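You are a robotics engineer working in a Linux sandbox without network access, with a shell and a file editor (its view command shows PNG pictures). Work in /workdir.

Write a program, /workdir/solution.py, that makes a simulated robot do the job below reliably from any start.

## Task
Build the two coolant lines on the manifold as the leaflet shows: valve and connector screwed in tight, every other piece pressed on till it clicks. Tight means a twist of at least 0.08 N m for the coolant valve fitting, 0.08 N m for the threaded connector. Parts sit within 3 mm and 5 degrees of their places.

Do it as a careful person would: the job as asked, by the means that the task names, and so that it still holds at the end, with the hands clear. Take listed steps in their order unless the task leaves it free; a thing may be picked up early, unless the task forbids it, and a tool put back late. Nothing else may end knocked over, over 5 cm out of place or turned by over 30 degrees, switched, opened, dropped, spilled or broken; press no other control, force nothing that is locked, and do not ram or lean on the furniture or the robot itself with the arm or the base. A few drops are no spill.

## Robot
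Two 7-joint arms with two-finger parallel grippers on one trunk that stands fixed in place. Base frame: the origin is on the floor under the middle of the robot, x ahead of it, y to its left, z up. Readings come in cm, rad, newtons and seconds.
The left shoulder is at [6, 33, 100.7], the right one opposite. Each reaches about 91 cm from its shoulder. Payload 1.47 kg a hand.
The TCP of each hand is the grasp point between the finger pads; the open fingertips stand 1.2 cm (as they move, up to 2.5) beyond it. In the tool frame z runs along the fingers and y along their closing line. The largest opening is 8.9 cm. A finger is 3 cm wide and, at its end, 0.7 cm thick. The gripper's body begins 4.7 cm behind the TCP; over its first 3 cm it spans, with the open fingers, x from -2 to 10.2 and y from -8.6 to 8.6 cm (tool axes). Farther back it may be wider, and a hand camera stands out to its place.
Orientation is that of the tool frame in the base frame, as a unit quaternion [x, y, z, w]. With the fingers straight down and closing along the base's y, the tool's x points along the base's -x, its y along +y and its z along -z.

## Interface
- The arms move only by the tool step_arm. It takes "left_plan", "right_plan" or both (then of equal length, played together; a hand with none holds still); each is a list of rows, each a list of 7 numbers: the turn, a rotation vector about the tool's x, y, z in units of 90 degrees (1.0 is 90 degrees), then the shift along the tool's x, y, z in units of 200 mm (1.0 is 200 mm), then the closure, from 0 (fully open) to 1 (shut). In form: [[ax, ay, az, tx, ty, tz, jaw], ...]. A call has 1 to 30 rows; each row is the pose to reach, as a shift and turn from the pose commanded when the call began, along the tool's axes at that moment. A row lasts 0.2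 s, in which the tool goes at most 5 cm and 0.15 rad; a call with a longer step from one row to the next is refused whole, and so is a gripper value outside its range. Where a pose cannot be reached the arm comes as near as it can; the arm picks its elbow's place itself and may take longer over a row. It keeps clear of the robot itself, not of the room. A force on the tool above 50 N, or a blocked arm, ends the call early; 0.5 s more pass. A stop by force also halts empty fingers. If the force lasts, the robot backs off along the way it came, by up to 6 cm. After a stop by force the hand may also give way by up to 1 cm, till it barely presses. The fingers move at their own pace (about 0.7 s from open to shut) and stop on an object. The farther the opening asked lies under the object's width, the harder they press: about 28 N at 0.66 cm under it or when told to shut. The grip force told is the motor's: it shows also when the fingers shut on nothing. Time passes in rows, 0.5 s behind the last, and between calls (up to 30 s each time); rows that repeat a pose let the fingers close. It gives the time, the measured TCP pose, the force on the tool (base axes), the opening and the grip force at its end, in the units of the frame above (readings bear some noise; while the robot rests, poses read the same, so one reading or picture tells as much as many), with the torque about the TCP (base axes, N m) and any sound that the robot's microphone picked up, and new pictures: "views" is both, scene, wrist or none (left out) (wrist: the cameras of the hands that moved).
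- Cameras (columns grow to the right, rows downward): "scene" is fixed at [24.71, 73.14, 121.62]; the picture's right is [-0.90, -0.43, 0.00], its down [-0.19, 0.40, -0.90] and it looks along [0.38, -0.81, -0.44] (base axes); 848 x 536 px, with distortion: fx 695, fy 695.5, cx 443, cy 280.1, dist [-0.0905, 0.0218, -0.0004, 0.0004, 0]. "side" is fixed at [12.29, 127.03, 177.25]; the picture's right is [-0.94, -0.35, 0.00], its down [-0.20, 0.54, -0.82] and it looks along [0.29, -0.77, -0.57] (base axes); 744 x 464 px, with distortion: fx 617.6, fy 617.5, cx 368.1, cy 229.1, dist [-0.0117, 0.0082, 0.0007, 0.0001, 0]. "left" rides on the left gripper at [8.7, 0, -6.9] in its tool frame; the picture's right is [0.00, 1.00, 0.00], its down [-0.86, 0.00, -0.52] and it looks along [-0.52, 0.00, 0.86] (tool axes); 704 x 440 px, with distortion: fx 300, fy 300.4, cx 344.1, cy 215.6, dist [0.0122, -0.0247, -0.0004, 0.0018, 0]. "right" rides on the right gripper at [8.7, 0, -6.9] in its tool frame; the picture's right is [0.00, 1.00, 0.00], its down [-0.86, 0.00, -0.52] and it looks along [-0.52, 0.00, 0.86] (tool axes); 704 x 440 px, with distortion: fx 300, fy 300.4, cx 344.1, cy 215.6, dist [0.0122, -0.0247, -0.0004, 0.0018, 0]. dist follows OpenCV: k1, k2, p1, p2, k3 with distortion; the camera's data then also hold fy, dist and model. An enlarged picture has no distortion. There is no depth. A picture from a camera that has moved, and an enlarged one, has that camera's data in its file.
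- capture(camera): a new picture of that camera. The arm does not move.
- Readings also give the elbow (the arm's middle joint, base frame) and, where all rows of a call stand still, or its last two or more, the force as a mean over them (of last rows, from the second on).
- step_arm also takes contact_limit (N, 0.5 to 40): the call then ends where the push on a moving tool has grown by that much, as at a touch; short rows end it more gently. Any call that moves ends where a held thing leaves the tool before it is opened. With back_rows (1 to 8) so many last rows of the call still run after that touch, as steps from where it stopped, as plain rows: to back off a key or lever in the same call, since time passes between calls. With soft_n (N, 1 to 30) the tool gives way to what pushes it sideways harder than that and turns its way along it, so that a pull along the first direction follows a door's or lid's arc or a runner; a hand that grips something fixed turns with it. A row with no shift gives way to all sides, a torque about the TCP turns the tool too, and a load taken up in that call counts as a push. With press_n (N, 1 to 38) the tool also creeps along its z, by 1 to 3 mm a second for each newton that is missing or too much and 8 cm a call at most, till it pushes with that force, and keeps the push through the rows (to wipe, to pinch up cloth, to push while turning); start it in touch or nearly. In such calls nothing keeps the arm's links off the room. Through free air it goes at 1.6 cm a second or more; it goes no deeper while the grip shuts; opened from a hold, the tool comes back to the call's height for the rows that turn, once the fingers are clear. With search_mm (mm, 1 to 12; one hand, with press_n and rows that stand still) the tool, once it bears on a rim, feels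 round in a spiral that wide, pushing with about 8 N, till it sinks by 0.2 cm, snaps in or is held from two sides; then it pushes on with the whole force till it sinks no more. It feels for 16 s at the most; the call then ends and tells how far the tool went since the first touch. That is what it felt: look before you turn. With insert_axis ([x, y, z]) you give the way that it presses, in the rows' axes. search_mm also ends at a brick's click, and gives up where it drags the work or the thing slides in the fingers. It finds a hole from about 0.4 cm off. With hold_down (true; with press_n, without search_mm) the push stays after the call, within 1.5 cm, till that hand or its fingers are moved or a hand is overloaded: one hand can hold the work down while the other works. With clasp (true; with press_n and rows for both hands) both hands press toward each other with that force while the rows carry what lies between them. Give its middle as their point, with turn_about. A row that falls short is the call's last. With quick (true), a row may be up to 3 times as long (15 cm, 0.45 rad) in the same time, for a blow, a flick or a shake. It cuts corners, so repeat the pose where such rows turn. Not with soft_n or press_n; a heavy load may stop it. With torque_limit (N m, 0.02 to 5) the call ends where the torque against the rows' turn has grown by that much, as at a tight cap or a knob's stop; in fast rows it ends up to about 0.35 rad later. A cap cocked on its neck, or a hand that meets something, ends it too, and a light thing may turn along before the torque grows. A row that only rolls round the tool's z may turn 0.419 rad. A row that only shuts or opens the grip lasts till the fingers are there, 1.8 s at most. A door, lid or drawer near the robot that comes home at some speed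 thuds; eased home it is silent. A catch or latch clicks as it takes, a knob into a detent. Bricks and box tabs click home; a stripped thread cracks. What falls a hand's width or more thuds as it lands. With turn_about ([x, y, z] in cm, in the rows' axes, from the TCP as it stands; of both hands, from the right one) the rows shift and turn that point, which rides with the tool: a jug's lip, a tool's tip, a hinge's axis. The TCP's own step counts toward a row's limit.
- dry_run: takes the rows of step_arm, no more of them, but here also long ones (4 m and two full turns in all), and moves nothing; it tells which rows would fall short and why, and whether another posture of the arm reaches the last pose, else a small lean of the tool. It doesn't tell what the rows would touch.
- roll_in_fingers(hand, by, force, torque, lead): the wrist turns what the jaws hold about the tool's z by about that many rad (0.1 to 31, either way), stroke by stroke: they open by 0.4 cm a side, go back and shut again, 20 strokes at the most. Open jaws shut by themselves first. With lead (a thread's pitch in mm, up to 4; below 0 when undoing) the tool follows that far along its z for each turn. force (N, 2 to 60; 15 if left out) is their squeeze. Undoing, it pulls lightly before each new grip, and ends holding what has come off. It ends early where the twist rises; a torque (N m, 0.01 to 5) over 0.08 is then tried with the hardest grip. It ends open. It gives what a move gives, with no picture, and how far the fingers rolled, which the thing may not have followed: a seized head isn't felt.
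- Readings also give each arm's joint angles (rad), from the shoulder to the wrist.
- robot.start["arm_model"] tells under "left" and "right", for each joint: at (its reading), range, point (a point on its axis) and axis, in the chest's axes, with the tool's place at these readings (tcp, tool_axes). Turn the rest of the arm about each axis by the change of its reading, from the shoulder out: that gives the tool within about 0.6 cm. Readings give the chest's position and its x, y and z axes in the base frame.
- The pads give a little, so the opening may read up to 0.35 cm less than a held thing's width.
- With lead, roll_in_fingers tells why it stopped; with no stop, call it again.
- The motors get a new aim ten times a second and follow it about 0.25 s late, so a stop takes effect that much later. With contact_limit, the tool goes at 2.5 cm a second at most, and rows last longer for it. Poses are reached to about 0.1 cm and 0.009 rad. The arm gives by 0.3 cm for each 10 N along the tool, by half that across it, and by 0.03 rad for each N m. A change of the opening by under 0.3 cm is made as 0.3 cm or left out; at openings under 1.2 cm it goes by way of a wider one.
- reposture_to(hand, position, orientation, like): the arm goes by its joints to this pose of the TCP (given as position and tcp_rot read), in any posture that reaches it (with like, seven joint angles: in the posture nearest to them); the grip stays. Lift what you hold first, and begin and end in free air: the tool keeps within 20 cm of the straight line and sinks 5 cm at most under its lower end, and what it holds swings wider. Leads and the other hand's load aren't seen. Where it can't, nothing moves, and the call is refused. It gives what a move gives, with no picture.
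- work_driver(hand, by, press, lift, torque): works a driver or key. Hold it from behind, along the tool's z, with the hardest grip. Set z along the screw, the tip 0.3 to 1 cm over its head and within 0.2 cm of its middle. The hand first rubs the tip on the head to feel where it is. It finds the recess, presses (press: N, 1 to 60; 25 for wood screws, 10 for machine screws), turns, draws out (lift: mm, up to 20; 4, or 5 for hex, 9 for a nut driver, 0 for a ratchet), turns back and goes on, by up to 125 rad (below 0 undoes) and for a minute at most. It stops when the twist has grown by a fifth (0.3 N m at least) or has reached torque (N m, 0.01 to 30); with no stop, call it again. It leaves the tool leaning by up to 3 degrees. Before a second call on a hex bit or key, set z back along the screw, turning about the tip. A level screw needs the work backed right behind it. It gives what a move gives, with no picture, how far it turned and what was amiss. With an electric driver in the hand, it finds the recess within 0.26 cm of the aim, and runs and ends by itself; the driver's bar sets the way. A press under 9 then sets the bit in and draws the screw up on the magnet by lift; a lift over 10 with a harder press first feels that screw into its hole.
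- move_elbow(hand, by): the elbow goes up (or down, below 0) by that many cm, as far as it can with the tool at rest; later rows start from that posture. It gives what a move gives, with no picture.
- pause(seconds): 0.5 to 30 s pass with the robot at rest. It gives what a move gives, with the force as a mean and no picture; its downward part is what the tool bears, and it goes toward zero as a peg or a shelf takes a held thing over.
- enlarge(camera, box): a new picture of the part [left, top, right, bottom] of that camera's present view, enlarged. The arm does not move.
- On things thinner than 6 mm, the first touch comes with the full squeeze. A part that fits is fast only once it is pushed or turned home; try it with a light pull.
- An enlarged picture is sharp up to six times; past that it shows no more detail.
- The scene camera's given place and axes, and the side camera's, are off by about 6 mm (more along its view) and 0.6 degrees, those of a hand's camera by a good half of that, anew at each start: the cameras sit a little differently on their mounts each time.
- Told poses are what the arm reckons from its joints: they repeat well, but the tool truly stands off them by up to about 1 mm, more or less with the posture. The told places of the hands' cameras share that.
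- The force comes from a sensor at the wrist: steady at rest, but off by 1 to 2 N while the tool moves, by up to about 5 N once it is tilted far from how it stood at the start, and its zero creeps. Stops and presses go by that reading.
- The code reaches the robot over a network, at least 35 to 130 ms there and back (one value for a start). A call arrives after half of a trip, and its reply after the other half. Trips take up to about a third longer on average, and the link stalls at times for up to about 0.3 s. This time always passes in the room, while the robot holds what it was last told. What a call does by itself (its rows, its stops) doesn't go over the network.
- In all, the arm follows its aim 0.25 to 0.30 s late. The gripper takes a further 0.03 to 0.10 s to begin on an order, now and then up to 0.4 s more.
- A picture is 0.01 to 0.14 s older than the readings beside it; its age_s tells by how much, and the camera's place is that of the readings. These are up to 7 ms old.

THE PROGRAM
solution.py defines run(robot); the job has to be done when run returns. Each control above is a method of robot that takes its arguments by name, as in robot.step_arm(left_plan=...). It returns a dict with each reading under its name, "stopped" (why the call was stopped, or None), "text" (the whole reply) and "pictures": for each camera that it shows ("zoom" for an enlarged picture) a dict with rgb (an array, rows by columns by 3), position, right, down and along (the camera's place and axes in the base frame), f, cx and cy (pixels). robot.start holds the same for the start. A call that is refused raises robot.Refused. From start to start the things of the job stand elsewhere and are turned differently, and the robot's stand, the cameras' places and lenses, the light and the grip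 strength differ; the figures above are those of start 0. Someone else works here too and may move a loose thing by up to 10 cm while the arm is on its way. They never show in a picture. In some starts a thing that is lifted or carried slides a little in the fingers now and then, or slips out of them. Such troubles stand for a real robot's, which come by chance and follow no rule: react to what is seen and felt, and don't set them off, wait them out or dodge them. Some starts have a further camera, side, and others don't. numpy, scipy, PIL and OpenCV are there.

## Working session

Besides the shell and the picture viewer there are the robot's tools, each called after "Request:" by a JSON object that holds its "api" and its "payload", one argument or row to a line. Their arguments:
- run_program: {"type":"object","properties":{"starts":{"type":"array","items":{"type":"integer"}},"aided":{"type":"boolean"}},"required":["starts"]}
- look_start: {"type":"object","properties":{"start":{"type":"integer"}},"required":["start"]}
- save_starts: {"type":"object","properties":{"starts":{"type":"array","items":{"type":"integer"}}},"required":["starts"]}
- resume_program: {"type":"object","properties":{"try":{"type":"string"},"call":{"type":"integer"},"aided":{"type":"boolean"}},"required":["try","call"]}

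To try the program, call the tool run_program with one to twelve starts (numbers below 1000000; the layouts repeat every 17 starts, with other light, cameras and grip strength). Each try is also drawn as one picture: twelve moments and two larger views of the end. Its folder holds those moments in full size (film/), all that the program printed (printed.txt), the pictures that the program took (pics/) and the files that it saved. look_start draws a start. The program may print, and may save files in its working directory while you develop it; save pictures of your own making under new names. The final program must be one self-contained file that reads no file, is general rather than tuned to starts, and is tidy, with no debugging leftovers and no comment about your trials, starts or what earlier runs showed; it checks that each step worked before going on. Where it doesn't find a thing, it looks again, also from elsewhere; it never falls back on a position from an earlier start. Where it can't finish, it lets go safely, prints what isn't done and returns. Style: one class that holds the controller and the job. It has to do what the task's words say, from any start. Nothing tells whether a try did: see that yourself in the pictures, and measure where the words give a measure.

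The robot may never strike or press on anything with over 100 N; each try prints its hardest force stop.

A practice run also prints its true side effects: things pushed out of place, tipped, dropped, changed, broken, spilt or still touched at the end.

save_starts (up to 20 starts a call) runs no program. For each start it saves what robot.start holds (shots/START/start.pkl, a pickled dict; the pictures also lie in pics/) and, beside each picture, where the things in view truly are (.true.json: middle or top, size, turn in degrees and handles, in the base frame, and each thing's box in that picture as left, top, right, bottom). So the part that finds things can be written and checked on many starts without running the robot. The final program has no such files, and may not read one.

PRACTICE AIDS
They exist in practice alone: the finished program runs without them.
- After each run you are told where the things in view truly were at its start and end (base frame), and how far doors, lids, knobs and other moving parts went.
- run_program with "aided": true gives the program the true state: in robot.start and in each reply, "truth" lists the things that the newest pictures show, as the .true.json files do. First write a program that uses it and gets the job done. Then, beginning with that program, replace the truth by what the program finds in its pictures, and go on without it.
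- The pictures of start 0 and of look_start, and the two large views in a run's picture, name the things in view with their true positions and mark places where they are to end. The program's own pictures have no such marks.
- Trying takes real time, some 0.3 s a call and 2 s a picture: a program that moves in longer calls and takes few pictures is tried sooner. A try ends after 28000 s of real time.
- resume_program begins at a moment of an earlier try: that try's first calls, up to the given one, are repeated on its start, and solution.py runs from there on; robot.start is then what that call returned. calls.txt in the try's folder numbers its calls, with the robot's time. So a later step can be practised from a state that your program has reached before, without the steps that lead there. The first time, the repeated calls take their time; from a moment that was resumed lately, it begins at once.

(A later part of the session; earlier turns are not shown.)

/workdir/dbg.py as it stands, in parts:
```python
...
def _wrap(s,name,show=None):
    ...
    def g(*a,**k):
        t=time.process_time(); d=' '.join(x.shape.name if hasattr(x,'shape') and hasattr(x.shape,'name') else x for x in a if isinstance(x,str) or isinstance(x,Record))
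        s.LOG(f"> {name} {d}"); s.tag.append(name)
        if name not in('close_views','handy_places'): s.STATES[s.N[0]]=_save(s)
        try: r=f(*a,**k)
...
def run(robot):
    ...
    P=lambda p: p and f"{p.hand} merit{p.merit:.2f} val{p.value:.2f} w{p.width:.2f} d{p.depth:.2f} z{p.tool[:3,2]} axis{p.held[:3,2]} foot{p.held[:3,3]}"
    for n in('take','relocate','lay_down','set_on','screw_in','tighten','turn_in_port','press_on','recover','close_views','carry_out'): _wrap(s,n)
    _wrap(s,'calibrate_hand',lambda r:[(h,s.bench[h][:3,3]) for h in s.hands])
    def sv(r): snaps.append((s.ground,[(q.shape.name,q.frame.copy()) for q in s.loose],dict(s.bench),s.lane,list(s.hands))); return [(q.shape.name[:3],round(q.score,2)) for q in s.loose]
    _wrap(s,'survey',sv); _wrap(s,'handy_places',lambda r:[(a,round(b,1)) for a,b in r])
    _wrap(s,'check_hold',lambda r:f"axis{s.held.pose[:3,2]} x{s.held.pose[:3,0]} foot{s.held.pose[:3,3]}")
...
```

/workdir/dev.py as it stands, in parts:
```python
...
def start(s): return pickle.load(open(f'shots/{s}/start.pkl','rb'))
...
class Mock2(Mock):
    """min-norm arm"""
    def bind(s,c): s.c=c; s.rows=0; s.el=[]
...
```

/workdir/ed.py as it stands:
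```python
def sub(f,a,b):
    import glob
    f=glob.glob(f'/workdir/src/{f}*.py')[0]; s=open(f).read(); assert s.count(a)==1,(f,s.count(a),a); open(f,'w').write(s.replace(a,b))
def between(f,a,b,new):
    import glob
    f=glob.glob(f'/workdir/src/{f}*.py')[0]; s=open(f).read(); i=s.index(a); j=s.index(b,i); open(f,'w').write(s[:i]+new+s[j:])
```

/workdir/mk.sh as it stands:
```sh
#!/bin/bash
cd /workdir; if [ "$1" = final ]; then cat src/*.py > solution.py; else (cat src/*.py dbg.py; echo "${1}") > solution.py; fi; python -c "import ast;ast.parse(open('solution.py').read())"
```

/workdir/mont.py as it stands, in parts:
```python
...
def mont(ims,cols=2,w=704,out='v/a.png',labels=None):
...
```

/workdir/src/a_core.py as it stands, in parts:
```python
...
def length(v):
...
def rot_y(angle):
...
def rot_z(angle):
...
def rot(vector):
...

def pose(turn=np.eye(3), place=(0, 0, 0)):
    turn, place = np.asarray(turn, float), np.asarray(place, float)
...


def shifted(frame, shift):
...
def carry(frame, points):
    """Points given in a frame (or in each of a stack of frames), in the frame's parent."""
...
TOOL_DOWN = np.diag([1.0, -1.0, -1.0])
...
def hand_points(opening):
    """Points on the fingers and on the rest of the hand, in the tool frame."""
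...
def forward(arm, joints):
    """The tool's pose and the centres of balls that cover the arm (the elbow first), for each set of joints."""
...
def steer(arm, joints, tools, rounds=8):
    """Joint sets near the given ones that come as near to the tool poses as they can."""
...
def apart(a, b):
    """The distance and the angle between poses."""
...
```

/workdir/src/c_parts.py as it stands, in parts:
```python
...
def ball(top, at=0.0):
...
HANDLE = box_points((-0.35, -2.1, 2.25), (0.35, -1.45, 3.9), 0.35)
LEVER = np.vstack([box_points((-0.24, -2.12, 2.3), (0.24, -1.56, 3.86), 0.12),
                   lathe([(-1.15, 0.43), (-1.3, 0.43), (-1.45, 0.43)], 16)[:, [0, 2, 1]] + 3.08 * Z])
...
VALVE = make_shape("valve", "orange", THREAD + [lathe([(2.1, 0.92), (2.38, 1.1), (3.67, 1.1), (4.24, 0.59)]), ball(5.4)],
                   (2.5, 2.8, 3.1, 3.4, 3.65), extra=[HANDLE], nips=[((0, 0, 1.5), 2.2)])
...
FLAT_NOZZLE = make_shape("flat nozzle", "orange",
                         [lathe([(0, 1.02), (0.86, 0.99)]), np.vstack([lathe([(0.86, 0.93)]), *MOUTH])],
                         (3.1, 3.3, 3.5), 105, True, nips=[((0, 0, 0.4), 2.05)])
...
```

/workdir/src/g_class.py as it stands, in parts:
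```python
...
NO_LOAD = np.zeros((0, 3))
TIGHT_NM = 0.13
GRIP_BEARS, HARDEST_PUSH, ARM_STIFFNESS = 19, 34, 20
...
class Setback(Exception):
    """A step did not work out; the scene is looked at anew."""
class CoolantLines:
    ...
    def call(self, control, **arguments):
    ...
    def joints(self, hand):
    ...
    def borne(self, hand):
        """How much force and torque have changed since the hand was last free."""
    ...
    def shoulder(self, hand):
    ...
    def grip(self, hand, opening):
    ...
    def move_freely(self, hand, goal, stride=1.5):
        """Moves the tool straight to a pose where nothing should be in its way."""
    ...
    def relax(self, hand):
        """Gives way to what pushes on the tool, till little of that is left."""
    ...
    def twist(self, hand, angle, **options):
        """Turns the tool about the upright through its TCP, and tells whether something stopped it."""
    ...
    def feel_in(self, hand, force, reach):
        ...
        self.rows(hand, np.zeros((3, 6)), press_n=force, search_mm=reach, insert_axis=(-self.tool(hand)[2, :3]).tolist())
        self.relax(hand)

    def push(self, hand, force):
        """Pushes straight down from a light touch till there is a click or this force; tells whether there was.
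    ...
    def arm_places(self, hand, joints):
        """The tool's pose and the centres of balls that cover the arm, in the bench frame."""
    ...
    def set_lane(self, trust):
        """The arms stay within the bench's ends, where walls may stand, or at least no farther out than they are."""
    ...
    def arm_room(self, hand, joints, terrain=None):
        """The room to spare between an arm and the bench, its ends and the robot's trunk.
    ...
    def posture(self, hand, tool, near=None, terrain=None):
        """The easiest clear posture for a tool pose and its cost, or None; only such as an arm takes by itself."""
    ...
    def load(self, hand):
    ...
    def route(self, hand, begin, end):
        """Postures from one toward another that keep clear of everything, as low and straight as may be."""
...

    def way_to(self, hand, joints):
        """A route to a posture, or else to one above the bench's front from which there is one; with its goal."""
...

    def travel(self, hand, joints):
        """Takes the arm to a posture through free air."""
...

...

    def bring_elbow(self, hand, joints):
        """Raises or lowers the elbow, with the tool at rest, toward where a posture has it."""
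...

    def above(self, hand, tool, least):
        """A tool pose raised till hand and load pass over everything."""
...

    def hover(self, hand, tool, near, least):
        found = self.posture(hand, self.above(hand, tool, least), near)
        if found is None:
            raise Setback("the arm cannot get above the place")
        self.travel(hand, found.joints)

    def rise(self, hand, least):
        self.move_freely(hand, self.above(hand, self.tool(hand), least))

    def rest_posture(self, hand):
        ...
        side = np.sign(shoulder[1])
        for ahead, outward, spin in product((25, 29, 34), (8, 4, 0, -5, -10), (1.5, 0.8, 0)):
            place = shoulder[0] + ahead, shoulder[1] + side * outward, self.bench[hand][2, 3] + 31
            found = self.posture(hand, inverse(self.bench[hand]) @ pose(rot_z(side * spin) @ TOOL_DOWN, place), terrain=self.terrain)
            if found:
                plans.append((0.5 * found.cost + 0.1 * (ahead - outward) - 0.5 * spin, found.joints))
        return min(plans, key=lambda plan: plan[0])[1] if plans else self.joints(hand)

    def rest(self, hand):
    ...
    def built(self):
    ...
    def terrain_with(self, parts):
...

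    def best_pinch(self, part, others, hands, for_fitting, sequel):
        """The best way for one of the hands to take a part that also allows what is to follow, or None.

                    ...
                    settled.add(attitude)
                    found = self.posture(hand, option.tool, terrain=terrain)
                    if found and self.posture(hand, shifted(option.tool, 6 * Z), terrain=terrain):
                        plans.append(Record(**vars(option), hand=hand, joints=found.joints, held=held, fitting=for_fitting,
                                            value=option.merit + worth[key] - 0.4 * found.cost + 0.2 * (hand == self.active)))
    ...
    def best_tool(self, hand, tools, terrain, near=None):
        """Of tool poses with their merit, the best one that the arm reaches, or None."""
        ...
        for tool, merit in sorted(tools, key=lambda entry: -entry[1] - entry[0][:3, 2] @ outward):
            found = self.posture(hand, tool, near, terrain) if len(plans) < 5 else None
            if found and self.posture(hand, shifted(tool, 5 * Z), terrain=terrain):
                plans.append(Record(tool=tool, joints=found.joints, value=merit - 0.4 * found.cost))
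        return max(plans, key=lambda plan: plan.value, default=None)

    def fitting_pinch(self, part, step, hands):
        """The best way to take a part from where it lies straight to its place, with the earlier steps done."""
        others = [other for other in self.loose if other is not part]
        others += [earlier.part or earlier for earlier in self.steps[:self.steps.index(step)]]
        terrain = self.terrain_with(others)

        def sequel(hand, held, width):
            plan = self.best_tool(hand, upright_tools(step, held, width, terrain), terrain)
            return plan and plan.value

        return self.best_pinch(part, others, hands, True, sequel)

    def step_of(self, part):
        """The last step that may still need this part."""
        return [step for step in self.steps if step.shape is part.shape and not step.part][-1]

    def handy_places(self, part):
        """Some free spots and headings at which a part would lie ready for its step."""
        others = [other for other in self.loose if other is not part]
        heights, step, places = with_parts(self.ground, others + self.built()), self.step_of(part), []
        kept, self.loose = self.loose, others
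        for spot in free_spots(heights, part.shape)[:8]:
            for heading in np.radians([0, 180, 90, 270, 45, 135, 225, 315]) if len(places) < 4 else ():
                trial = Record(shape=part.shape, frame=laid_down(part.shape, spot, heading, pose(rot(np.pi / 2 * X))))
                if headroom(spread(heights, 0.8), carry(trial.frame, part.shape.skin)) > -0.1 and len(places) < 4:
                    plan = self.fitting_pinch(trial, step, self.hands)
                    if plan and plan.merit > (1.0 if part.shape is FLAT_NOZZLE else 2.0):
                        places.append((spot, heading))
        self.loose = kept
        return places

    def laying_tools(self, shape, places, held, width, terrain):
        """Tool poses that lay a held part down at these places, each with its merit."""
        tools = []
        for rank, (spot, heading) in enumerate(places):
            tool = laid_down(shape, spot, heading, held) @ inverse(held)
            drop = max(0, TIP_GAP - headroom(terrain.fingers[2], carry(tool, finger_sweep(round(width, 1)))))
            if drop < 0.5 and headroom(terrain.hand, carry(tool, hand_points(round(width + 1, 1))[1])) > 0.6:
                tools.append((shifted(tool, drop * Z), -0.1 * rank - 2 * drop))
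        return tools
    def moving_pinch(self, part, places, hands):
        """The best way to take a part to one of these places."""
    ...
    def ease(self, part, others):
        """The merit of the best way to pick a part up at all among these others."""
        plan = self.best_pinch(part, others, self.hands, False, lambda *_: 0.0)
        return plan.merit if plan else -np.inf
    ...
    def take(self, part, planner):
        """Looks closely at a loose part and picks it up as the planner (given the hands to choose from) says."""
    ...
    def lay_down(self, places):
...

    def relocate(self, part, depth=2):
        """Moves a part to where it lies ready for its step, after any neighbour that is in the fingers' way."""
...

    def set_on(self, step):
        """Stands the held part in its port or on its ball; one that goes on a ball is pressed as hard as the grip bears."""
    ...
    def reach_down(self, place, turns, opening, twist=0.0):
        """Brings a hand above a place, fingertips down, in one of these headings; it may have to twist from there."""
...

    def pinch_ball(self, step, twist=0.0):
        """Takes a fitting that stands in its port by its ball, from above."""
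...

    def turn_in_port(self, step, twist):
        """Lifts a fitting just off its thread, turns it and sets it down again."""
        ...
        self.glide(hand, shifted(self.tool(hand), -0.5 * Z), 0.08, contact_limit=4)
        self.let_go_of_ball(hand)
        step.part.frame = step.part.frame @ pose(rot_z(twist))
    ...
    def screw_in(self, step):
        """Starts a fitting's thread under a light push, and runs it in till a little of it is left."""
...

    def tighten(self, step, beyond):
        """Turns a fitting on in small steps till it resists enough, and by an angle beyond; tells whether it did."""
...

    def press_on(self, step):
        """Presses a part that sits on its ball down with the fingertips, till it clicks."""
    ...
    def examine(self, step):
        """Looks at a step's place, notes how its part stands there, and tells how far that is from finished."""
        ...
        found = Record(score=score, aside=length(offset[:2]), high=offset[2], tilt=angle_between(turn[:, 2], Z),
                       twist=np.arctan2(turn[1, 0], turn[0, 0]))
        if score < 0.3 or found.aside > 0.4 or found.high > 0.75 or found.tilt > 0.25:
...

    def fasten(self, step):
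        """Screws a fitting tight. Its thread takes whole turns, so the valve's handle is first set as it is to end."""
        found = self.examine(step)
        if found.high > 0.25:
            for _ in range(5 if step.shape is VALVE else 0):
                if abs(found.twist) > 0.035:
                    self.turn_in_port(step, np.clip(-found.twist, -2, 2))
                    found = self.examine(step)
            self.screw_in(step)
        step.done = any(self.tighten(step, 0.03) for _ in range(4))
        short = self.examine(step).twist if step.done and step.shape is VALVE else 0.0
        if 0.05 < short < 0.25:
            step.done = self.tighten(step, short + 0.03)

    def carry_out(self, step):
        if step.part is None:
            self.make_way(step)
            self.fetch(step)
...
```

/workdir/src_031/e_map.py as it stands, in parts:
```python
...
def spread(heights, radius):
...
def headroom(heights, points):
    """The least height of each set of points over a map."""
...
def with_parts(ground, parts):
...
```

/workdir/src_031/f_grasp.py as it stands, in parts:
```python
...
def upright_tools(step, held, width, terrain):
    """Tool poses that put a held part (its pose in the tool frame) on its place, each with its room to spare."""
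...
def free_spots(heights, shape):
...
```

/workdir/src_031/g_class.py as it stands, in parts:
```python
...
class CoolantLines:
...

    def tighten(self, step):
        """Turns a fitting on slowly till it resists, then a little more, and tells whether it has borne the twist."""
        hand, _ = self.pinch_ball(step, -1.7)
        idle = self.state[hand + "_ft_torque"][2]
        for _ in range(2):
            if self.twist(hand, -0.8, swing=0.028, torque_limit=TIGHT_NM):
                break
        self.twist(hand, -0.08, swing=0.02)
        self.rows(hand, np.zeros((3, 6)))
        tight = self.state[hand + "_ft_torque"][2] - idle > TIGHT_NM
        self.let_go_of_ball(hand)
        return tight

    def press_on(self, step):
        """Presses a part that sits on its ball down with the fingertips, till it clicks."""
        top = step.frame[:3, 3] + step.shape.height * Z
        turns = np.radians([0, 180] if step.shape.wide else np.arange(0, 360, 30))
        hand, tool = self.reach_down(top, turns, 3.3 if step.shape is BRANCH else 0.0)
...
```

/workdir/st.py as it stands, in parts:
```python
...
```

```bash
cd /workdir && python - <<'E'
from ed import *
sub('c','(-0.24, -2.12, 2.3), (0.24, -1.56, 3.86)','(-0.24, -2.04, 2.3), (0.24, -1.48, 3.86)')
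between('g','    def way_to(','    def travel(','''    def waypoints(self, hand, joints):
        """Postures by way of which an arm may get to one that it cannot go to directly."""
        halfway = self.arm_places(hand, (self.joints(hand) + joints) / 2)[0]
        tools = [self.above(hand, halfway, 0.0), self.above(hand, halfway, 8.0)]
        for pitch, ahead, beside in product((0.5, 0.0, 1.0), (-9, 2), (0.5, 0.0, 0.9)):
            tools.append(pose(rot_y(-pitch) @ TOOL_DOWN, (ahead, beside * self.shoulder(hand)[1], 27)))
        return (found.joints for found in (self.posture(hand, tool, joints) for tool in tools) if found)

    def way_to(self, hand, joints):
        """A route to a posture, or else to a waypoint from which there is one; with its goal."""
        way = self.route(hand, self.joints(hand), joints)
        if way is not None:
            return way, joints
        for via in self.waypoints(hand, joints):
            way = self.route(hand, self.joints(hand), via)
            if way is not None and self.route(hand, self.swivel(hand, way[-1], via)[1], joints) is not None:
                return way, via
        raise Setback("no clear way for the arm")

''')
between('g','    def bring_elbow(','    def above(','''    def swivel(self, hand, joints, goal):
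        """How far the elbow can be raised, with the tool at rest, toward where a goal has it; and the posture then."""
        arm = self.arms[hand]
        way = steer(arm, np.linspace(joints, goal, 8), forward(arm, joints)[0][None])
        heights = forward(arm, way)[1][:, 0, 2]
        end = heights.argmax() or -1
        clear = self.arm_room(hand, way).min() > min(-1.5, self.arm_room(hand, joints) - 0.5)
        return (heights[end] - heights[0], way[end]) if clear and abs(heights[end] - heights[0]) > 0.6 else (0.0, joints)

    def bring_elbow(self, hand, goal):
        lift = self.swivel(hand, self.joints(hand), goal)[0]
        if lift:
            self.call("move_elbow", hand=hand, by=float(lift))

''')
between('g','    def hover(','    def rise(','''    def hover(self, hand, tool, near, least):
        found = self.posture(hand, self.above(hand, tool, least), near) or self.posture(hand, self.above(hand, tool, 2.0), near)
        if found is None:
            raise Setback("the arm cannot get above the place")
        self.travel(hand, found.joints)

''')
sub('g','product((25, 29, 34), (8, 4, 0, -5, -10), (1.5, 0.8, 0))','product((29, 34), (8, 4, 0, -5, -10), (1.5, 0.8, 0))')
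sub('g','''    def best_pinch(''','''    def approach(self, hand, tool, terrain, near=None):
        """The posture for a tool pose that the arm can also come down to from over everything, or None."""
        found = self.posture(hand, tool, near, terrain)
        rise = max(5.5, 2.0 - headroom(terrain.passing, carry(tool, np.vstack(hand_points(3.0)))))
        return found if found and self.posture(hand, shifted(tool, rise * Z), terrain=terrain) else None

    def best_pinch(''')
sub('g','''                    found = self.posture(hand, option.tool, terrain=terrain)
                    if found and self.posture(hand, shifted(option.tool, 6 * Z), terrain=terrain):
''','''                    found = self.approach(hand, option.tool, terrain)
                    if found:
''')
sub('g','''            found = self.posture(hand, tool, near, terrain) if len(plans) < 5 else None
            if found and self.posture(hand, shifted(tool, 5 * Z), terrain=terrain):
''','''            found = self.approach(hand, tool, terrain, near) if len(plans) < 5 else None
            if found:
''')
between('g','    def fitting_pinch(','    def laying_tools(','''    def fitting_pinch(self, part, step, hands):
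        """The best way to take a part from where it lies straight to its place, with the earlier steps done."""
        earlier = self.steps[:self.steps.index(step)]
        others = [other for other in self.loose if other is not part and self.step_of(other) not in earlier]
        others += [before.part or before for before in earlier]
        terrain = self.terrain_with(others)

        def sequel(hand, held, width):
            plan = self.best_tool(hand, upright_tools(step, held, width, terrain), terrain)
            return plan and plan.value

        return self.best_pinch(part, others, hands, True, sequel)

    def step_of(self, part):
        """The last step that may still need this part."""
        return [step for step in self.steps if step.shape is part.shape and not step.part][-1]

    def lies_ready(self, part):
        """Whether the fingers get a good hold of a part where it lies, in a way that fits its step."""
        plan = self.fitting_pinch(part, self.step_of(part), self.hands)
        return plan is not None and plan.merit > (1.0 if part.shape is FLAT_NOZZLE else 2.0)

    def places_for(self, part):
        """Free spots, each as a list of poses for a part: first where it would lie ready, then anywhere else."""
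        heights = with_parts(self.ground, [other for other in self.loose if other is not part] + self.built())
        here, around, spare = part.frame, spread(heights, 0.8), []
        for spot in free_spots(heights, part.shape)[:8]:
            ready, free = [], []
            for heading in np.radians([0, 180, 90, 270, 45, 135, 225, 315]):
                part.frame = laid_down(part.shape, spot, heading, pose(rot(np.pi / 2 * X)))
                if headroom(around, carry(part.frame, part.shape.skin)) > -0.1 and max(apart(part.frame, here)) > 0.7:
                    (ready if self.lies_ready(part) else free).append((spot, heading))
            part.frame = here
            spare += [free] * (len(free) > 0 and length(spot - carry(here, part.shape.middle)) > 5)
            if ready:
                yield ready
        yield from spare

''')
between('g','    def relocate(','    def set_on(','''    def move_aside(self, part):
        """Moves a part to a better place, and tells whether the fingers could get at it."""
        if self.ease(part, [other for other in self.loose if other is not part]) > -np.inf:
            for places in self.places_for(part):
                if self.take(part, lambda hands: self.moving_pinch(part, places, hands)):
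                    self.lay_down(places)
                    return True
        return False

    def uncover(self, part):
        """Moves away the neighbour that most hinders the fingers, and tells whether one could be moved."""
        others = [other for other in self.loose if other is not part]
        near = sorted((other for other in others if length(other.frame[:3, 3] - part.frame[:3, 3]) < 11),
                      key=lambda other: length(other.frame[:3, 3] - part.frame[:3, 3]))
        if not near or self.ease(part, []) <= self.ease(part, others):
            return False
        near.sort(key=lambda gone: -self.ease(part, [other for other in others if other is not gone]))
        return any(self.move_aside(other) for other in near)

    def make_way(self, step):
        """Moves away the parts that would be hard to get at once this step's part stands."""
        for part in sorted(self.loose, key=lambda part: -length(part.frame[:2, 3])):
            if length(part.frame[:2, 3] - step.frame[:2, 3]) < 17 and self.step_of(part) is not step and not self.lies_ready(part):
                if self.ease(part, [step]) < min(self.ease(part, []) - 0.1, 3.0):
                    self.move_aside(part) or self.uncover(part) and self.move_aside(part)

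    def fetch(self, step):
        for _ in range(6):
            parts = [part for part in self.loose if part.shape is step.shape]
            if not parts:
                raise Setback(f"the {step.shape.name} is not to be found")
            parts.sort(key=lambda part: length(part.frame[:2, 3]))
            if any(self.take(part, lambda hands: self.fitting_pinch(part, step, hands)) for part in parts):
                return
            if not any(remedy(part) for remedy in (self.move_aside, self.uncover) for part in parts):
                break
        raise Setback(f"the fingers cannot get at the {step.shape.name}")

''')
sub('g','''        """The merit of the best way to pick a part up at all among these others."""
        plan = self.best_pinch(part, others, self.hands''','''        """The merit of the best way to pick a part up at all, among these others and what is built."""
        plan = self.best_pinch(part, others + self.built(), self.hands''')
between('g','    def pinch_ball(','    def turn_in_port(','''    def pinch_top(self, step, twist=0.0, by_body=False):
        """Takes a fitting that stands in its port from above: by its ball, or the valve by its body beside the handle."""
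        height, width, turns = step.shape.height - 1.25, 1.45, np.radians(np.arange(0, 360, 30))
        if by_body:
            height, width, turns = 2.4, 2.15, yaw_of(step.part.frame) + np.radians([90, 270])
        hand, tool = self.reach_down(step.part.frame[:3, 3] + height * Z, turns, width + 1.35, twist)
        self.move_freely(hand, shifted(tool, (step.shape.height - height + 0.25) * Z))
        self.move_freely(hand, tool, 0.3)
        self.grip(hand, 0.0)
        if abs(self.width(hand) - width) > 0.25:
            raise Setback(f"the fingers did not close on the {step.shape.name}")
        return hand, tool

''')
import re
s=open('src/g_class.py').read().replace('pinch_ball','pinch_top').replace('let_go_of_ball','let_go_of_top'); open('src/g_class.py','w').write(s)
sub('g','''        self.relax(hand)
        self.grip(hand, 2.8)
        self.rise''','''        self.relax(hand)
        self.grip(hand, self.width(hand) + 1.35)
        self.rise''')
between('g','    def tighten(','    def press_on(','''    def tighten(self, step):
        """Turns a fitting on in small steps till it resists enough, and tells whether it did."""
        hand, twists = self.pinch_top(step, -1.9)[0], [0.0, 0.0]
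        while len(twists) < 22 and np.mean(twists[-2:]) < TIGHT_NM:
            self.twist(hand, -0.1 if max(twists[-2:]) < 0.05 else -0.04)
            twists.append(self.borne(hand)[5])
        self.let_go_of_top(hand)
        return np.mean(twists[-2:]) >= TIGHT_NM

    def turn_valve_on(self, step, angle):
        """Turns the tight valve further by its body, which bears more twist than its ball."""
        hand = self.pinch_top(step, -angle, by_body=True)[0]
        self.twist(hand, -angle, swing=0.03)
        self.let_go_of_top(hand)
        step.part.frame = step.part.frame @ pose(rot_z(-angle))

''')
between('g','    def fasten(','    def carry_out(','''    def fasten(self, step):
        """Screws a fitting tight. Its thread takes whole turns, so the valve's handle is first set as it is to end."""
        found = self.examine(step)
        if found.high > 0.25:
            for _ in range(5 if step.shape is VALVE else 0):
                if abs(found.twist - TIGHTENING) > 0.06:
                    self.turn_in_port(step, np.clip(TIGHTENING - found.twist, -2, 2))
                    found = self.examine(step)
            self.screw_in(step)
        step.done = any(self.tighten(step) for _ in range(4))
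        for _ in range(2 if step.done and step.shape is VALVE else 0):
            short = self.examine(step).twist
            if not 0.035 < short < 0.5:
                break
            self.turn_valve_on(step, short)

''')
sub('g','TIGHT_NM = 0.13','TIGHT_NM, TIGHTENING = 0.12, 0.26')
sub('g','twist=np.arctan2(turn[1, 0], turn[0, 0]))','twist=yaw_of(turn))')
sub('a','def pose(turn','''def yaw_of(frame):
    return np.arctan2(frame[1, 0], frame[0, 0])


def pose(turn''')
s=open('dbg.py').read().replace("'take','relocate',","'move_aside','uncover','turn_valve_on','take',").replace("_wrap(s,'handy_places',lambda r:[(a,round(b,1)) for a,b in r])","_wrap(s,'lies_ready')").replace("'handy_places'","'lies_ready'")
s=s.replace('''s.LOG(f"> {name} {d}"); s.tag.append(name)''','''name=='lies_ready' or s.LOG(f"> {name} {d}"); s.tag.append(name)''')
open('dbg.py','w').write(s)
E
python t21.py | head -1
cat > t22.py <<'E'
from st import *
np.set_printoptions(precision=2,suppress=True,linewidth=200)
for s,k in((0,33),(0,41),(1,29)):
    c=load(39,s,k); h='right'; c.robot=Mock2(start(s),globals()); c.robot.bind(c); t=time.time()
    for new in(0,1):
        if new: c=load(39,s,k); c.robot=Mock2(start(s),globals()); c.robot.bind(c); c.set_lane(0.88)
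        c.rest(h); print(c.joints(h),c.resting[h],c.robot.rows,c.robot.el,round(time.time()-t))
E
python t22.py
```

```text
(39, 40) 0.4 [-0.1, 1.2] | (41, 42) 1.5 [1.0, 2.0] | (43, 44) 1.1 [1.5, 1.3] | (61, 62) -0.6 [-0.7, -0.6] | (42, 43) -0.7 [-2.1, 1.6] | Traceback (most recent call last):
  File "/workdir/t22.py", line 7, in <module>
    c.rest(h); print(c.joints(h),c.resting[h],c.robot.rows,c.robot.el,round(time.time()-t))
    ~~~~~~^^^
  File "<string>", line 312, in rest
  File "<string>", line 251, in travel
  File "<string>", line 246, in way_to
an.Setback: no clear way for the arm
```

```bash
cd /workdir && python - <<'E'
from dev import *
ims=[]
for s in(4,7,10,0,13,16):
    p=start(s)['pictures']; ims.append(p['side' if 'side' in p else 'scene']['rgb'][:,:,::-1].copy())
mont(ims,3,500,labels=list(map(str,(4,7,10,0,13,16))))
E
```

```text
(no output)
```

View /workdir/v/a.png

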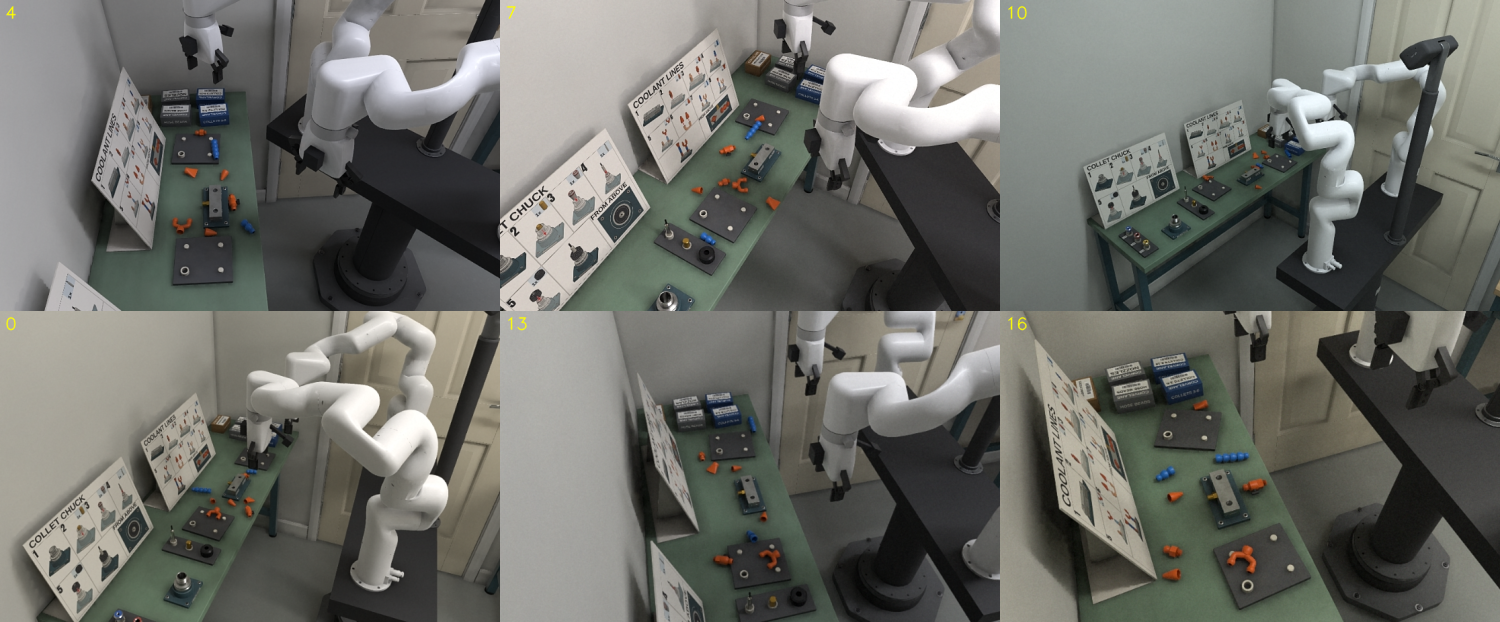

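```bash
cd /workdir && python - <<'E'
from ed import *
sub('g','product((29, 34), (8, 4, 0, -5, -10), (1.5, 0.8, 0))','product((36, 41), (8, 4, 0, -5, -10), (1.5, 0.8, 0))')
sub('g','self.bench[hand][2, 3] + 31','self.bench[hand][2, 3] + 33')
E
sed -i 's/for new in(0,1)/for new in(1,)/' t22.py; python t22.py; ./mk.sh 'STOP=0;TRIES=2'
```

```text
[-0.34 -0.43  0.39  2.19  0.16  1.36  1.48] [ 0.02 -0.4   0.1   2.19  0.04  1.34  1.6 ] 41 [] 15
[-0.35 -0.43  0.4   2.19  0.17  1.36  1.48] [ 0.02 -0.4   0.1   2.19  0.04  1.34  1.6 ] 35 [] 13
[ 0.01 -0.4   0.1   2.19  0.04  1.35  1.6 ] [ 0.02 -0.4   0.1   2.19  0.04  1.35  1.6 ] 51 [] 10
```

```bash
cd /workdir && python - <<'E'
from ed import *
sub('g','''                plans.append((0.5 * found.cost + 0.1 * (ahead - outward) - 0.5 * spin, found.joints))''','''                room = min(4, self.arm_room(hand, found.joints, self.terrain))
                plans.append((0.5 * found.cost + 0.1 * (ahead - outward) - 0.5 * spin - 0.3 * room, found.joints))''')
E
python t22.py; ./mk.sh 'STOP=0;TRIES=2'
```

```text
[-0.34 -0.43  0.39  2.19  0.16  1.36  1.48] [ 0.02 -0.4   0.1   2.19  0.04  1.34  1.6 ] 41 [] 15
[-0.35 -0.43  0.4   2.19  0.17  1.36  1.48] [ 0.02 -0.4   0.1   2.19  0.04  1.34  1.6 ] 35 [] 12
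[ 0.01 -0.4   0.1   2.19  0.04  1.35  1.6 ] [ 0.02 -0.4   0.1   2.19  0.04  1.35  1.6 ] 51 [] 9
```

Request:
{"api": "run_program", "payload": {
  "starts": [0,1,3,5,6,7,8,9]
}}

```text
start 0: the program ran to its end; ended at 226 s after 115 calls; force stops 0; side effects: none; picture: runs/043_start0/film.png
truly, at the start (base frame, cm): coolant valve fitting middle [52.1, 17.0, 72.9], turned -149.0 degrees; threaded connector middle [61.8, -3.1, 73.0], turned 103.0 degrees; short hose piece middle [60.2, -6.9, 73.0], turned 15.0 degrees; two-way branch middle [63.4, 23.3, 73.9], turned 179.0 degrees; round nozzle middle [68.2, 15.7, 72.8], turned -95.0 degrees; round nozzle middle [60.0, 14.8, 72.8], turned 27.0 degrees; long hose piece middle [74.7, 11.9, 73.0], turned 12.0 degrees; flat nozzle middle [54.9, 10.9, 72.8], turned -21.0 degrees; hose board middle [62.0, -17.3, 73.0], turned -90.0 degrees; hose board middle [64.1, 27.7, 73.0], turned -92.0 degrees; knurled chuck nut middle [58.2, 41.7, 74.3], turned -90.0 degrees; spares box middle [62.0, -32.8, 74.2], turned 4.0 degrees; depth stop middle [64.8, 41.7, 74.5], turned -90.0 degrees; chuck parts board middle [64.0, 41.7, 73.2], turned -90.0 degrees; long steel blank middle [70.6, 41.7, 77.2], turned -90.0 degrees; spares box middle [63.0, -41.8, 74.2], turned -3.0 degrees
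truly, at the end (base frame, cm): coolant valve fitting middle [52.1, 17.0, 72.9], turned -149.0 degrees; threaded connector middle [61.8, -3.1, 73.0], turned 103.0 degrees; short hose piece middle [60.2, -6.9, 73.0], turned 15.0 degrees; two-way branch middle [63.4, 23.3, 73.9], turned 179.0 degrees; round nozzle middle [68.2, 15.7, 72.8], turned -95.0 degrees; round nozzle middle [60.0, 14.8, 72.8], turned 27.0 degrees; long hose piece middle [74.7, 11.9, 73.0], turned 12.0 degrees; flat nozzle middle [54.9, 10.9, 72.8], turned -21.0 degrees; hose board middle [62.0, -17.3, 73.0], turned -90.0 degrees; spares box middle [62.0, -32.8, 74.2], turned 4.0 degrees; spares box middle [63.0, -41.8, 74.2], turned -3.0 degrees; spares box middle [75.0, -33.3, 74.2], turned -2.0 degrees; spares box middle [75.5, -42.0, 74.2], turned 3.0 degrees; knurled chuck nut middle [58.2, 41.7, 74.3], turned -90.0 degrees; depth stop middle [64.8, 41.7, 74.5], turned -90.0 degrees; chuck parts board middle [64.0, 41.7, 73.2], turned -90.0 degrees
calls 115 clock 226 cpu 52

start 1: the program ran to its end; ended at 176 s after 104 calls; force stops 0; side effects: none; picture: runs/043_start1/film.png
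truly, at the start (base frame, cm): coolant valve fitting middle [56.3, 18.9, 72.9], turned -36.0 degrees; threaded connector middle [57.2, -4.4, 73.0], turned 69.0 degrees; short hose piece middle [73.4, 11.2, 73.0], turned 24.0 degrees; two-way branch middle [80.6, 18.2, 72.9], turned 7.0 degrees; round nozzle middle [61.5, 3.9, 72.8], turned 82.0 degrees; round nozzle middle [57.5, -20.4, 72.8], turned 177.0 degrees; long hose piece middle [66.8, -5.8, 73.0], turned -60.0 degrees; flat nozzle middle [61.0, 10.2, 72.8], turned 169.0 degrees; hose board middle [68.5, -18.3, 73.0], turned -105.0 degrees; spares box middle [67.0, -32.8, 74.2], turned 4.0 degrees; knurled chuck nut middle [63.2, 41.7, 74.3], turned -90.0 degrees; hose board middle [66.6, 27.1, 73.0], turned -96.0 degrees; spares box middle [68.0, -41.8, 74.2], turned -3.0 degrees
truly, at the end (base frame, cm): coolant valve fitting middle [56.3, 18.9, 72.9], turned -36.0 degrees; threaded connector middle [57.2, -4.4, 73.0], turned 69.0 degrees; short hose piece middle [73.4, 11.2, 73.0], turned 24.0 degrees; two-way branch middle [80.6, 18.2, 72.9], turned 7.0 degrees; round nozzle middle [61.5, 3.9, 72.8], turned 82.0 degrees; round nozzle middle [57.5, -20.4, 72.8], turned 177.0 degrees; long hose piece middle [66.8, -5.8, 73.0], turned -60.0 degrees; flat nozzle middle [61.0, 10.2, 72.8], turned 169.0 degrees; hose board middle [68.5, -18.3, 73.0], turned -105.0 degrees; spares box middle [67.0, -32.8, 74.2], turned 4.0 degrees; spares box middle [68.0, -41.8, 74.2], turned -3.0 degrees; spares box middle [80.0, -33.3, 74.2], turned -2.0 degrees; spares box middle [80.5, -42.0, 74.2], turned 3.0 degrees; knurled chuck nut middle [63.2, 41.7, 74.3], turned -90.0 degrees; spares box middle [92.5,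 -37.8, 74.2], turned -88.0 degrees; depth stop middle [69.8, 41.7, 74.5], turned -90.0 degrees
calls 104 clock 176 cpu 36

start 3: the program ran to its end; ended at 171 s after 101 calls; force stops 0; side effects: none; picture: runs/043_start3/film.png
truly, at the start (base frame, cm): coolant valve fitting middle [73.9, 11.1, 72.9], turned -41.0 degrees; threaded connector middle [69.7, -14.0, 73.0], turned 147.0 degrees; short hose piece middle [53.5, 13.8, 73.0], turned 158.0 degrees; two-way branch middle [54.1, -20.4, 72.9], turned 113.0 degrees; round nozzle middle [74.5, -10.4, 72.8], turned -81.0 degrees; round nozzle middle [71.8, -22.2, 72.8], turned 173.0 degrees; long hose piece middle [63.1, -35.0, 74.0], turned 167.0 degrees; flat nozzle middle [68.7, -8.8, 72.8], turned 119.0 degrees; knurled chuck nut middle [58.2, 26.7, 74.3], turned -90.0 degrees; hose board middle [64.2, 12.3, 73.0], turned -100.0 degrees; depth stop middle [64.8, 26.7, 74.5], turned -90.0 degrees; chuck parts board middle [64.0, 26.7, 73.2], turned -90.0 degrees; long steel blank middle [70.6, 26.7, 77.2], turned -90.0 degrees; hose board middle [61.3, -33.7, 73.0], turned -102.0 degrees
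truly, at the end (base frame, cm): coolant valve fitting middle [73.9, 11.1, 72.9], turned -41.0 degrees; threaded connector middle [69.7, -14.0, 73.0], turned 147.0 degrees; short hose piece middle [53.5, 13.8, 73.0], turned 158.0 degrees; two-way branch middle [54.1, -20.4, 72.9], turned 113.0 degrees; round nozzle middle [74.5, -10.4, 72.8], turned -81.0 degrees; round nozzle middle [71.8, -22.2, 72.8], turned 173.0 degrees; long hose piece middle [63.1, -35.0, 74.0], turned 167.0 degrees; flat nozzle middle [68.7, -8.8, 72.8], turned 119.0 degrees; hose board middle [64.2, 12.3, 73.0], turned -100.0 degrees; knurled chuck nut middle [58.2, 26.7, 74.3], turned -90.0 degrees; depth stop middle [64.8, 26.7, 74.5], turned -90.0 degrees; chuck parts board middle [64.0, 26.7, 73.2], turned -90.0 degrees; long steel blank middle [70.6, 26.7, 77.2], turned -90.0 degrees; spares box middle [62.0, -47.8, 74.2], turned 4.0 degrees; hose board middle [61.3, -33.7, 73.0], turned -102.0 degrees; coolant line leaflet middle [87.4, -6.7, 86.7], turned -92.0 degrees
calls 101 clock 171 cpu 29

start 5: the program ran to its end; ended at 188 s after 109 calls; force stops 0; side effects: none; picture: runs/043_start5/film.png
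truly, at the start (base frame, cm): coolant valve fitting middle [67.5, 4.1, 73.1], turned 25.0 degrees; threaded connector middle [71.7, -35.9, 73.0], turned 123.0 degrees; short hose piece middle [57.0, 9.9, 73.0], turned -97.0 degrees; two-way branch middle [79.1, 11.8, 72.9], turned 73.0 degrees; round nozzle middle [56.8, 4.6, 72.8], turned 99.0 degrees; round nozzle middle [68.6, -17.5, 72.8], turned 159.0 degrees; long hose piece middle [66.6, -15.5, 73.0], turned -38.0 degrees; flat nozzle middle [75.2, -14.8, 72.8], turned 111.0 degrees; hose board middle [67.0, -27.3, 73.0], turned -90.0 degrees; hose board middle [67.0, 17.7, 73.0], turned -90.0 degrees; knurled chuck nut middle [63.2, 31.7, 74.3], turned -90.0 degrees; depth stop middle [69.8, 31.7, 74.5], turned -90.0 degrees; chuck parts board middle [69.0, 31.7, 73.2], turned -90.0 degrees; spares box middle [67.0, -42.8, 74.2], turned 4.0 degrees; long steel blank middle [75.6, 31.7, 77.2], turned -90.0 degrees
truly, at the end (base frame, cm): coolant valve fitting middle [67.5, 4.1, 73.1], turned 25.0 degrees; threaded connector middle [71.7, -35.9, 73.0], turned 123.0 degrees; short hose piece middle [57.0, 9.9, 73.0], turned -97.0 degrees; two-way branch middle [79.1, 11.8, 72.9], turned 73.0 degrees; round nozzle middle [56.8, 4.6, 72.8], turned 99.0 degrees; round nozzle middle [68.6, -17.5, 72.8], turned 159.0 degrees; long hose piece middle [66.6, -15.5, 73.0], turned -38.0 degrees; flat nozzle middle [75.2, -14.8, 72.8], turned 111.0 degrees; hose board middle [67.0, 17.7, 73.0], turned -90.0 degrees; knurled chuck nut middle [63.2, 31.7, 74.3], turned -90.0 degrees; depth stop middle [69.8, 31.7, 74.5], turned -90.0 degrees; chuck parts board middle [69.0, 31.7, 73.2], turned -90.0 degrees;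 long steel blank middle [75.6, 31.7, 77.2], turned -90.0 degrees; coolant line leaflet middle [91.9, 1.5, 86.7], turned -93.0 degrees; spares box middle [67.0, -42.8, 74.2], turned 4.0 degrees; hose board middle [67.0, -27.3, 73.0], turned -90.0 degrees
calls 109 clock 188 cpu 32

start 6: the program ran to its end; ended at 118 s after 76 calls; force stops 0; side effects: none; picture: runs/043_start6/film.png
truly, at the start (base frame, cm): coolant valve fitting middle [53.2, -23.7, 72.9], turned -142.0 degrees; threaded connector middle [42.0, -65.1, 73.0], turned -131.0 degrees; short hose piece middle [55.4, -42.8, 73.0], turned 41.0 degrees; two-way branch middle [57.5, -37.6, 73.1], turned 132.0 degrees; round nozzle middle [62.1, -26.5, 72.8], turned 33.0 degrees; round nozzle middle [37.2, -45.2, 73.8], turned 67.0 degrees; long hose piece middle [24.5, -51.0, 73.0], turned 32.0 degrees; flat nozzle middle [43.2, -36.9, 72.9], turned 127.0 degrees; hose board middle [39.5, -49.2, 73.0], turned -138.0 degrees; spares box middle [24.2, -63.5, 74.2], turned -41.0 degrees; spares box middle [33.1, -73.0, 74.2], turned -47.0 degrees; knurled chuck nut middle [74.2, -8.1, 74.3], turned -135.0 degrees; hose board middle [69.0, -20.6, 73.0], turned -136.0 degrees; coolant line leaflet middle [67.9, -51.1, 86.7], turned -138.0 degrees; spares box middle [18.6, -70.6, 74.2], turned -48.0 degrees; spares box middle [27.3, -79.5, 74.2], turned -42.0 degrees
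truly, at the end (base frame, cm): coolant valve fitting middle [53.2, -23.7, 72.9], turned -142.0 degrees; threaded connector middle [42.0, -65.1, 73.0], turned -131.0 degrees; short hose piece middle [55.4, -42.8, 73.0], turned 41.0 degrees; two-way branch middle [57.5, -37.6, 73.1], turned 132.0 degrees; round nozzle middle [62.1, -26.5, 72.8], turned 33.0 degrees; round nozzle middle [37.2, -45.2, 73.8], turned 67.0 degrees; long hose piece middle [24.5, -51.0, 73.0], turned 32.0 degrees; flat nozzle middle [43.2, -36.9, 72.9], turned 127.0 degrees; knurled chuck nut middle [74.2, -8.1, 74.3], turned -135.0 degrees; depth stop middle [78.8, -12.8, 74.5], turned -135.0 degrees; chuck parts board middle [78.3, -12.2, 73.2], turned -135.0 degrees; hose board middle [69.0, -20.6, 73.0], turned -136.0 degrees; long steel blank middle [82.9, -16.9, 77.2], turned -135.0 degrees; collet chuck leaflet middle [106.3, -17.6, 86.7], turned -135.0 degrees; collet board middle [100.9, 10.4, 72.9], turned -135.0 degrees; coolant line leaflet middle [67.9, -51.1, 86.7], turned -138.0 degrees
calls 76 clock 118 cpu 27

start 7: the program ran to its end; ended at 110 s after 70 calls; force stops 0; side effects: none; picture: runs/043_start7/film.png
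truly, at the start (base frame, cm): coolant valve fitting middle [60.4, -43.7, 72.9], turned 101.0 degrees; threaded connector middle [64.4, -31.4, 73.0], turned 99.0 degrees; short hose piece middle [72.8, -13.3, 73.0], turned 37.0 degrees; two-way branch middle [60.0, -29.2, 72.9], turned -100.0 degrees; round nozzle middle [73.0, -30.8, 72.8], turned 15.0 degrees; round nozzle middle [46.6, -54.7, 73.8], turned 39.0 degrees; long hose piece middle [50.3, -50.1, 73.5], turned 120.0 degrees; flat nozzle middle [52.3, -20.7, 72.8], turned -139.0 degrees; hose board middle [44.8, -57.1, 73.0], turned -131.0 degrees; coolant line leaflet middle [70.5, -54.5, 86.7], turned -135.0 degrees; hose board middle [67.0, -20.7, 73.0], turned -135.0 degrees; spares box middle [24.2, -63.5, 74.2], turned -41.0 degrees; knurled chuck nut middle [74.2, -8.1, 74.3], turned -135.0 degrees; spares box middle [33.1, -73.0, 74.2], turned -47.0 degrees; depth stop middle [78.8, -12.8, 74.5], turned -135.0 degrees
truly, at the end (base frame, cm): coolant valve fitting middle [60.4, -43.7, 72.9], turned 101.0 degrees; threaded connector middle [64.4, -31.4, 73.0], turned 99.0 degrees; short hose piece middle [72.8, -13.3, 73.0], turned 37.0 degrees; two-way branch middle [60.0, -29.2, 72.9], turned -100.0 degrees; round nozzle middle [73.0, -30.8, 72.8], turned 15.0 degrees; round nozzle middle [46.6, -54.7, 73.8], turned 39.0 degrees; long hose piece middle [50.3, -50.1, 73.5], turned 120.0 degrees; flat nozzle middle [52.3, -20.7, 72.8], turned -139.0 degrees; knurled chuck nut middle [74.2, -8.1, 74.3], turned -135.0 degrees; depth stop middle [78.8, -12.8, 74.5], turned -135.0 degrees; chuck parts board middle [78.3, -12.2, 73.2], turned -135.0 degrees; hose board middle [67.0, -20.7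, 73.0], turned -135.0 degrees; long steel blank middle [82.9, -16.9, 77.2], turned -135.0 degrees; collet chuck leaflet middle [106.3, -17.6, 86.7], turned -135.0 degrees; collet board middle [100.9, 10.4, 72.9], turned -135.0 degrees
calls 70 clock 110 cpu 26

start 8: the program ran to its end; ended at 241 s after 107 calls; force stops 0; side effects: none; picture: runs/043_start8/film.png
truly, at the start (base frame, cm): coolant valve fitting middle [64.3, 4.4, 72.9], turned 70.0 degrees; threaded connector middle [74.4, -13.5, 73.0], turned 2.0 degrees; short hose piece middle [53.1, 18.1, 74.0], turned -60.0 degrees; two-way branch middle [74.0, 19.4, 72.9], turned 176.0 degrees; round nozzle middle [60.4, 21.6, 73.8], turned -81.0 degrees; round nozzle middle [80.1, -20.9, 72.8], turned -29.0 degrees; long hose piece middle [70.0, -11.9, 73.0], turned 13.0 degrees; flat nozzle middle [72.5, -6.4, 72.8], turned -81.0 degrees; knurled chuck nut middle [58.2, 31.7, 74.3], turned -90.0 degrees; hose board middle [71.5, -25.0, 73.0], turned -83.0 degrees; depth stop middle [64.8, 31.7, 74.5], turned -90.0 degrees; hose board middle [60.1, 19.1, 73.0], turned -91.0 degrees; chuck parts board middle [64.0, 31.7, 73.2], turned -90.0 degrees; spares box middle [62.0, -42.8, 74.2], turned 4.0 degrees; long steel blank middle [70.6, 31.7, 77.2], turned -90.0 degrees; spares box middle [75.0, -43.3, 74.2], turned -2.0 degrees
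truly, at the end (base frame, cm): coolant valve fitting middle [64.3, 4.4, 72.9], turned 70.0 degrees; threaded connector middle [74.4, -13.5, 73.0], turned 2.0 degrees; short hose piece middle [53.1, 18.1, 74.0], turned -60.0 degrees; two-way branch middle [74.0, 19.4, 72.9], turned 176.0 degrees; round nozzle middle [60.4, 21.6, 73.8], turned -81.0 degrees; round nozzle middle [80.1, -20.9, 72.8], turned -29.0 degrees; long hose piece middle [70.0, -11.9, 73.0], turned 13.0 degrees; flat nozzle middle [72.5, -6.4, 72.8], turned -81.0 degrees; knurled chuck nut middle [58.2, 31.7, 74.3], turned -90.0 degrees; spares box middle [62.0, -42.8, 74.2], turned 4.0 degrees; depth stop middle [64.8, 31.7, 74.5], turned -90.0 degrees; spares box middle [63.0, -51.8, 74.2], turned -3.0 degrees; chuck parts board middle [64.0, 31.7, 73.2], turned -90.0 degrees; long steel blank middle [70.6, 31.7, 77.2], turned -90.0 degrees; hose board middle [60.1, 19.1, 73.0], turned -91.0 degrees
[73] Setback: the arm does not take the posture.
[105] Setback: the arm does not take the posture.
[107] Not done: valve, connector, short hose, branch, round nozzle, round nozzle, long hose, flat nozzle
calls 107 clock 241 cpu 11

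start 9: the program ran to its end; ended at 114 s after 74 calls; force stops 0; side effects: none; picture: runs/043_start9/film.png
truly, at the start (base frame, cm): coolant valve fitting middle [45.8, -30.6, 72.9], turned -44.0 degrees; threaded connector middle [46.2, -52.9, 73.2], turned -80.0 degrees; short hose piece middle [73.7, -32.3, 73.0], turned -173.0 degrees; two-way branch middle [45.1, -43.8, 72.9], turned -111.0 degrees; round nozzle middle [47.0, -25.7, 72.8], turned 135.0 degrees; round nozzle middle [44.1, -63.7, 72.8], turned -73.0 degrees; long hose piece middle [47.7, -57.8, 73.0], turned 103.0 degrees; flat nozzle middle [60.8, -34.3, 72.8], turned -16.0 degrees; hose board middle [35.8, -53.1, 73.0], turned -139.0 degrees; spares box middle [24.2, -63.5, 74.2], turned -41.0 degrees; knurled chuck nut middle [74.2, -8.1, 74.3], turned -135.0 degrees; hose board middle [67.0, -20.7, 73.0], turned -135.0 degrees; spares box middle [33.1, -73.0, 74.2], turned -47.0 degrees; coolant line leaflet middle [70.9, -53.1, 86.7], turned -135.0 degrees; spares box middle [18.6, -70.6, 74.2], turned -48.0 degrees; depth stop middle [78.8, -12.8, 74.5], turned -135.0 degrees
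truly, at the end (base frame, cm): coolant valve fitting middle [45.8, -30.6, 72.9], turned -44.0 degrees; threaded connector middle [46.2, -52.9, 73.2], turned -80.0 degrees; short hose piece middle [73.7, -32.3, 73.0], turned -173.0 degrees; two-way branch middle [45.1, -43.8, 72.9], turned -111.0 degrees; round nozzle middle [47.0, -25.7, 72.8], turned 135.0 degrees; long hose piece middle [47.7, -57.8, 73.0], turned 103.0 degrees; flat nozzle middle [60.8, -34.3, 72.8], turned -16.0 degrees; knurled chuck nut middle [74.2, -8.1, 74.3], turned -135.0 degrees; depth stop middle [78.8, -12.8, 74.5], turned -135.0 degrees; chuck parts board middle [78.3, -12.2, 73.2], turned -135.0 degrees; hose board middle [67.0, -20.7, 73.0], turned -135.0 degrees; long steel blank middle [82.9, -16.9, 77.2], turned -135.0 degrees; collet chuck leaflet middle [106.3, -17.6, 86.7], turned -135.0 degrees; collet board middle [100.9, 10.4, 72.9], turned -135.0 degrees
calls 74 clock 113 cpu 26
```

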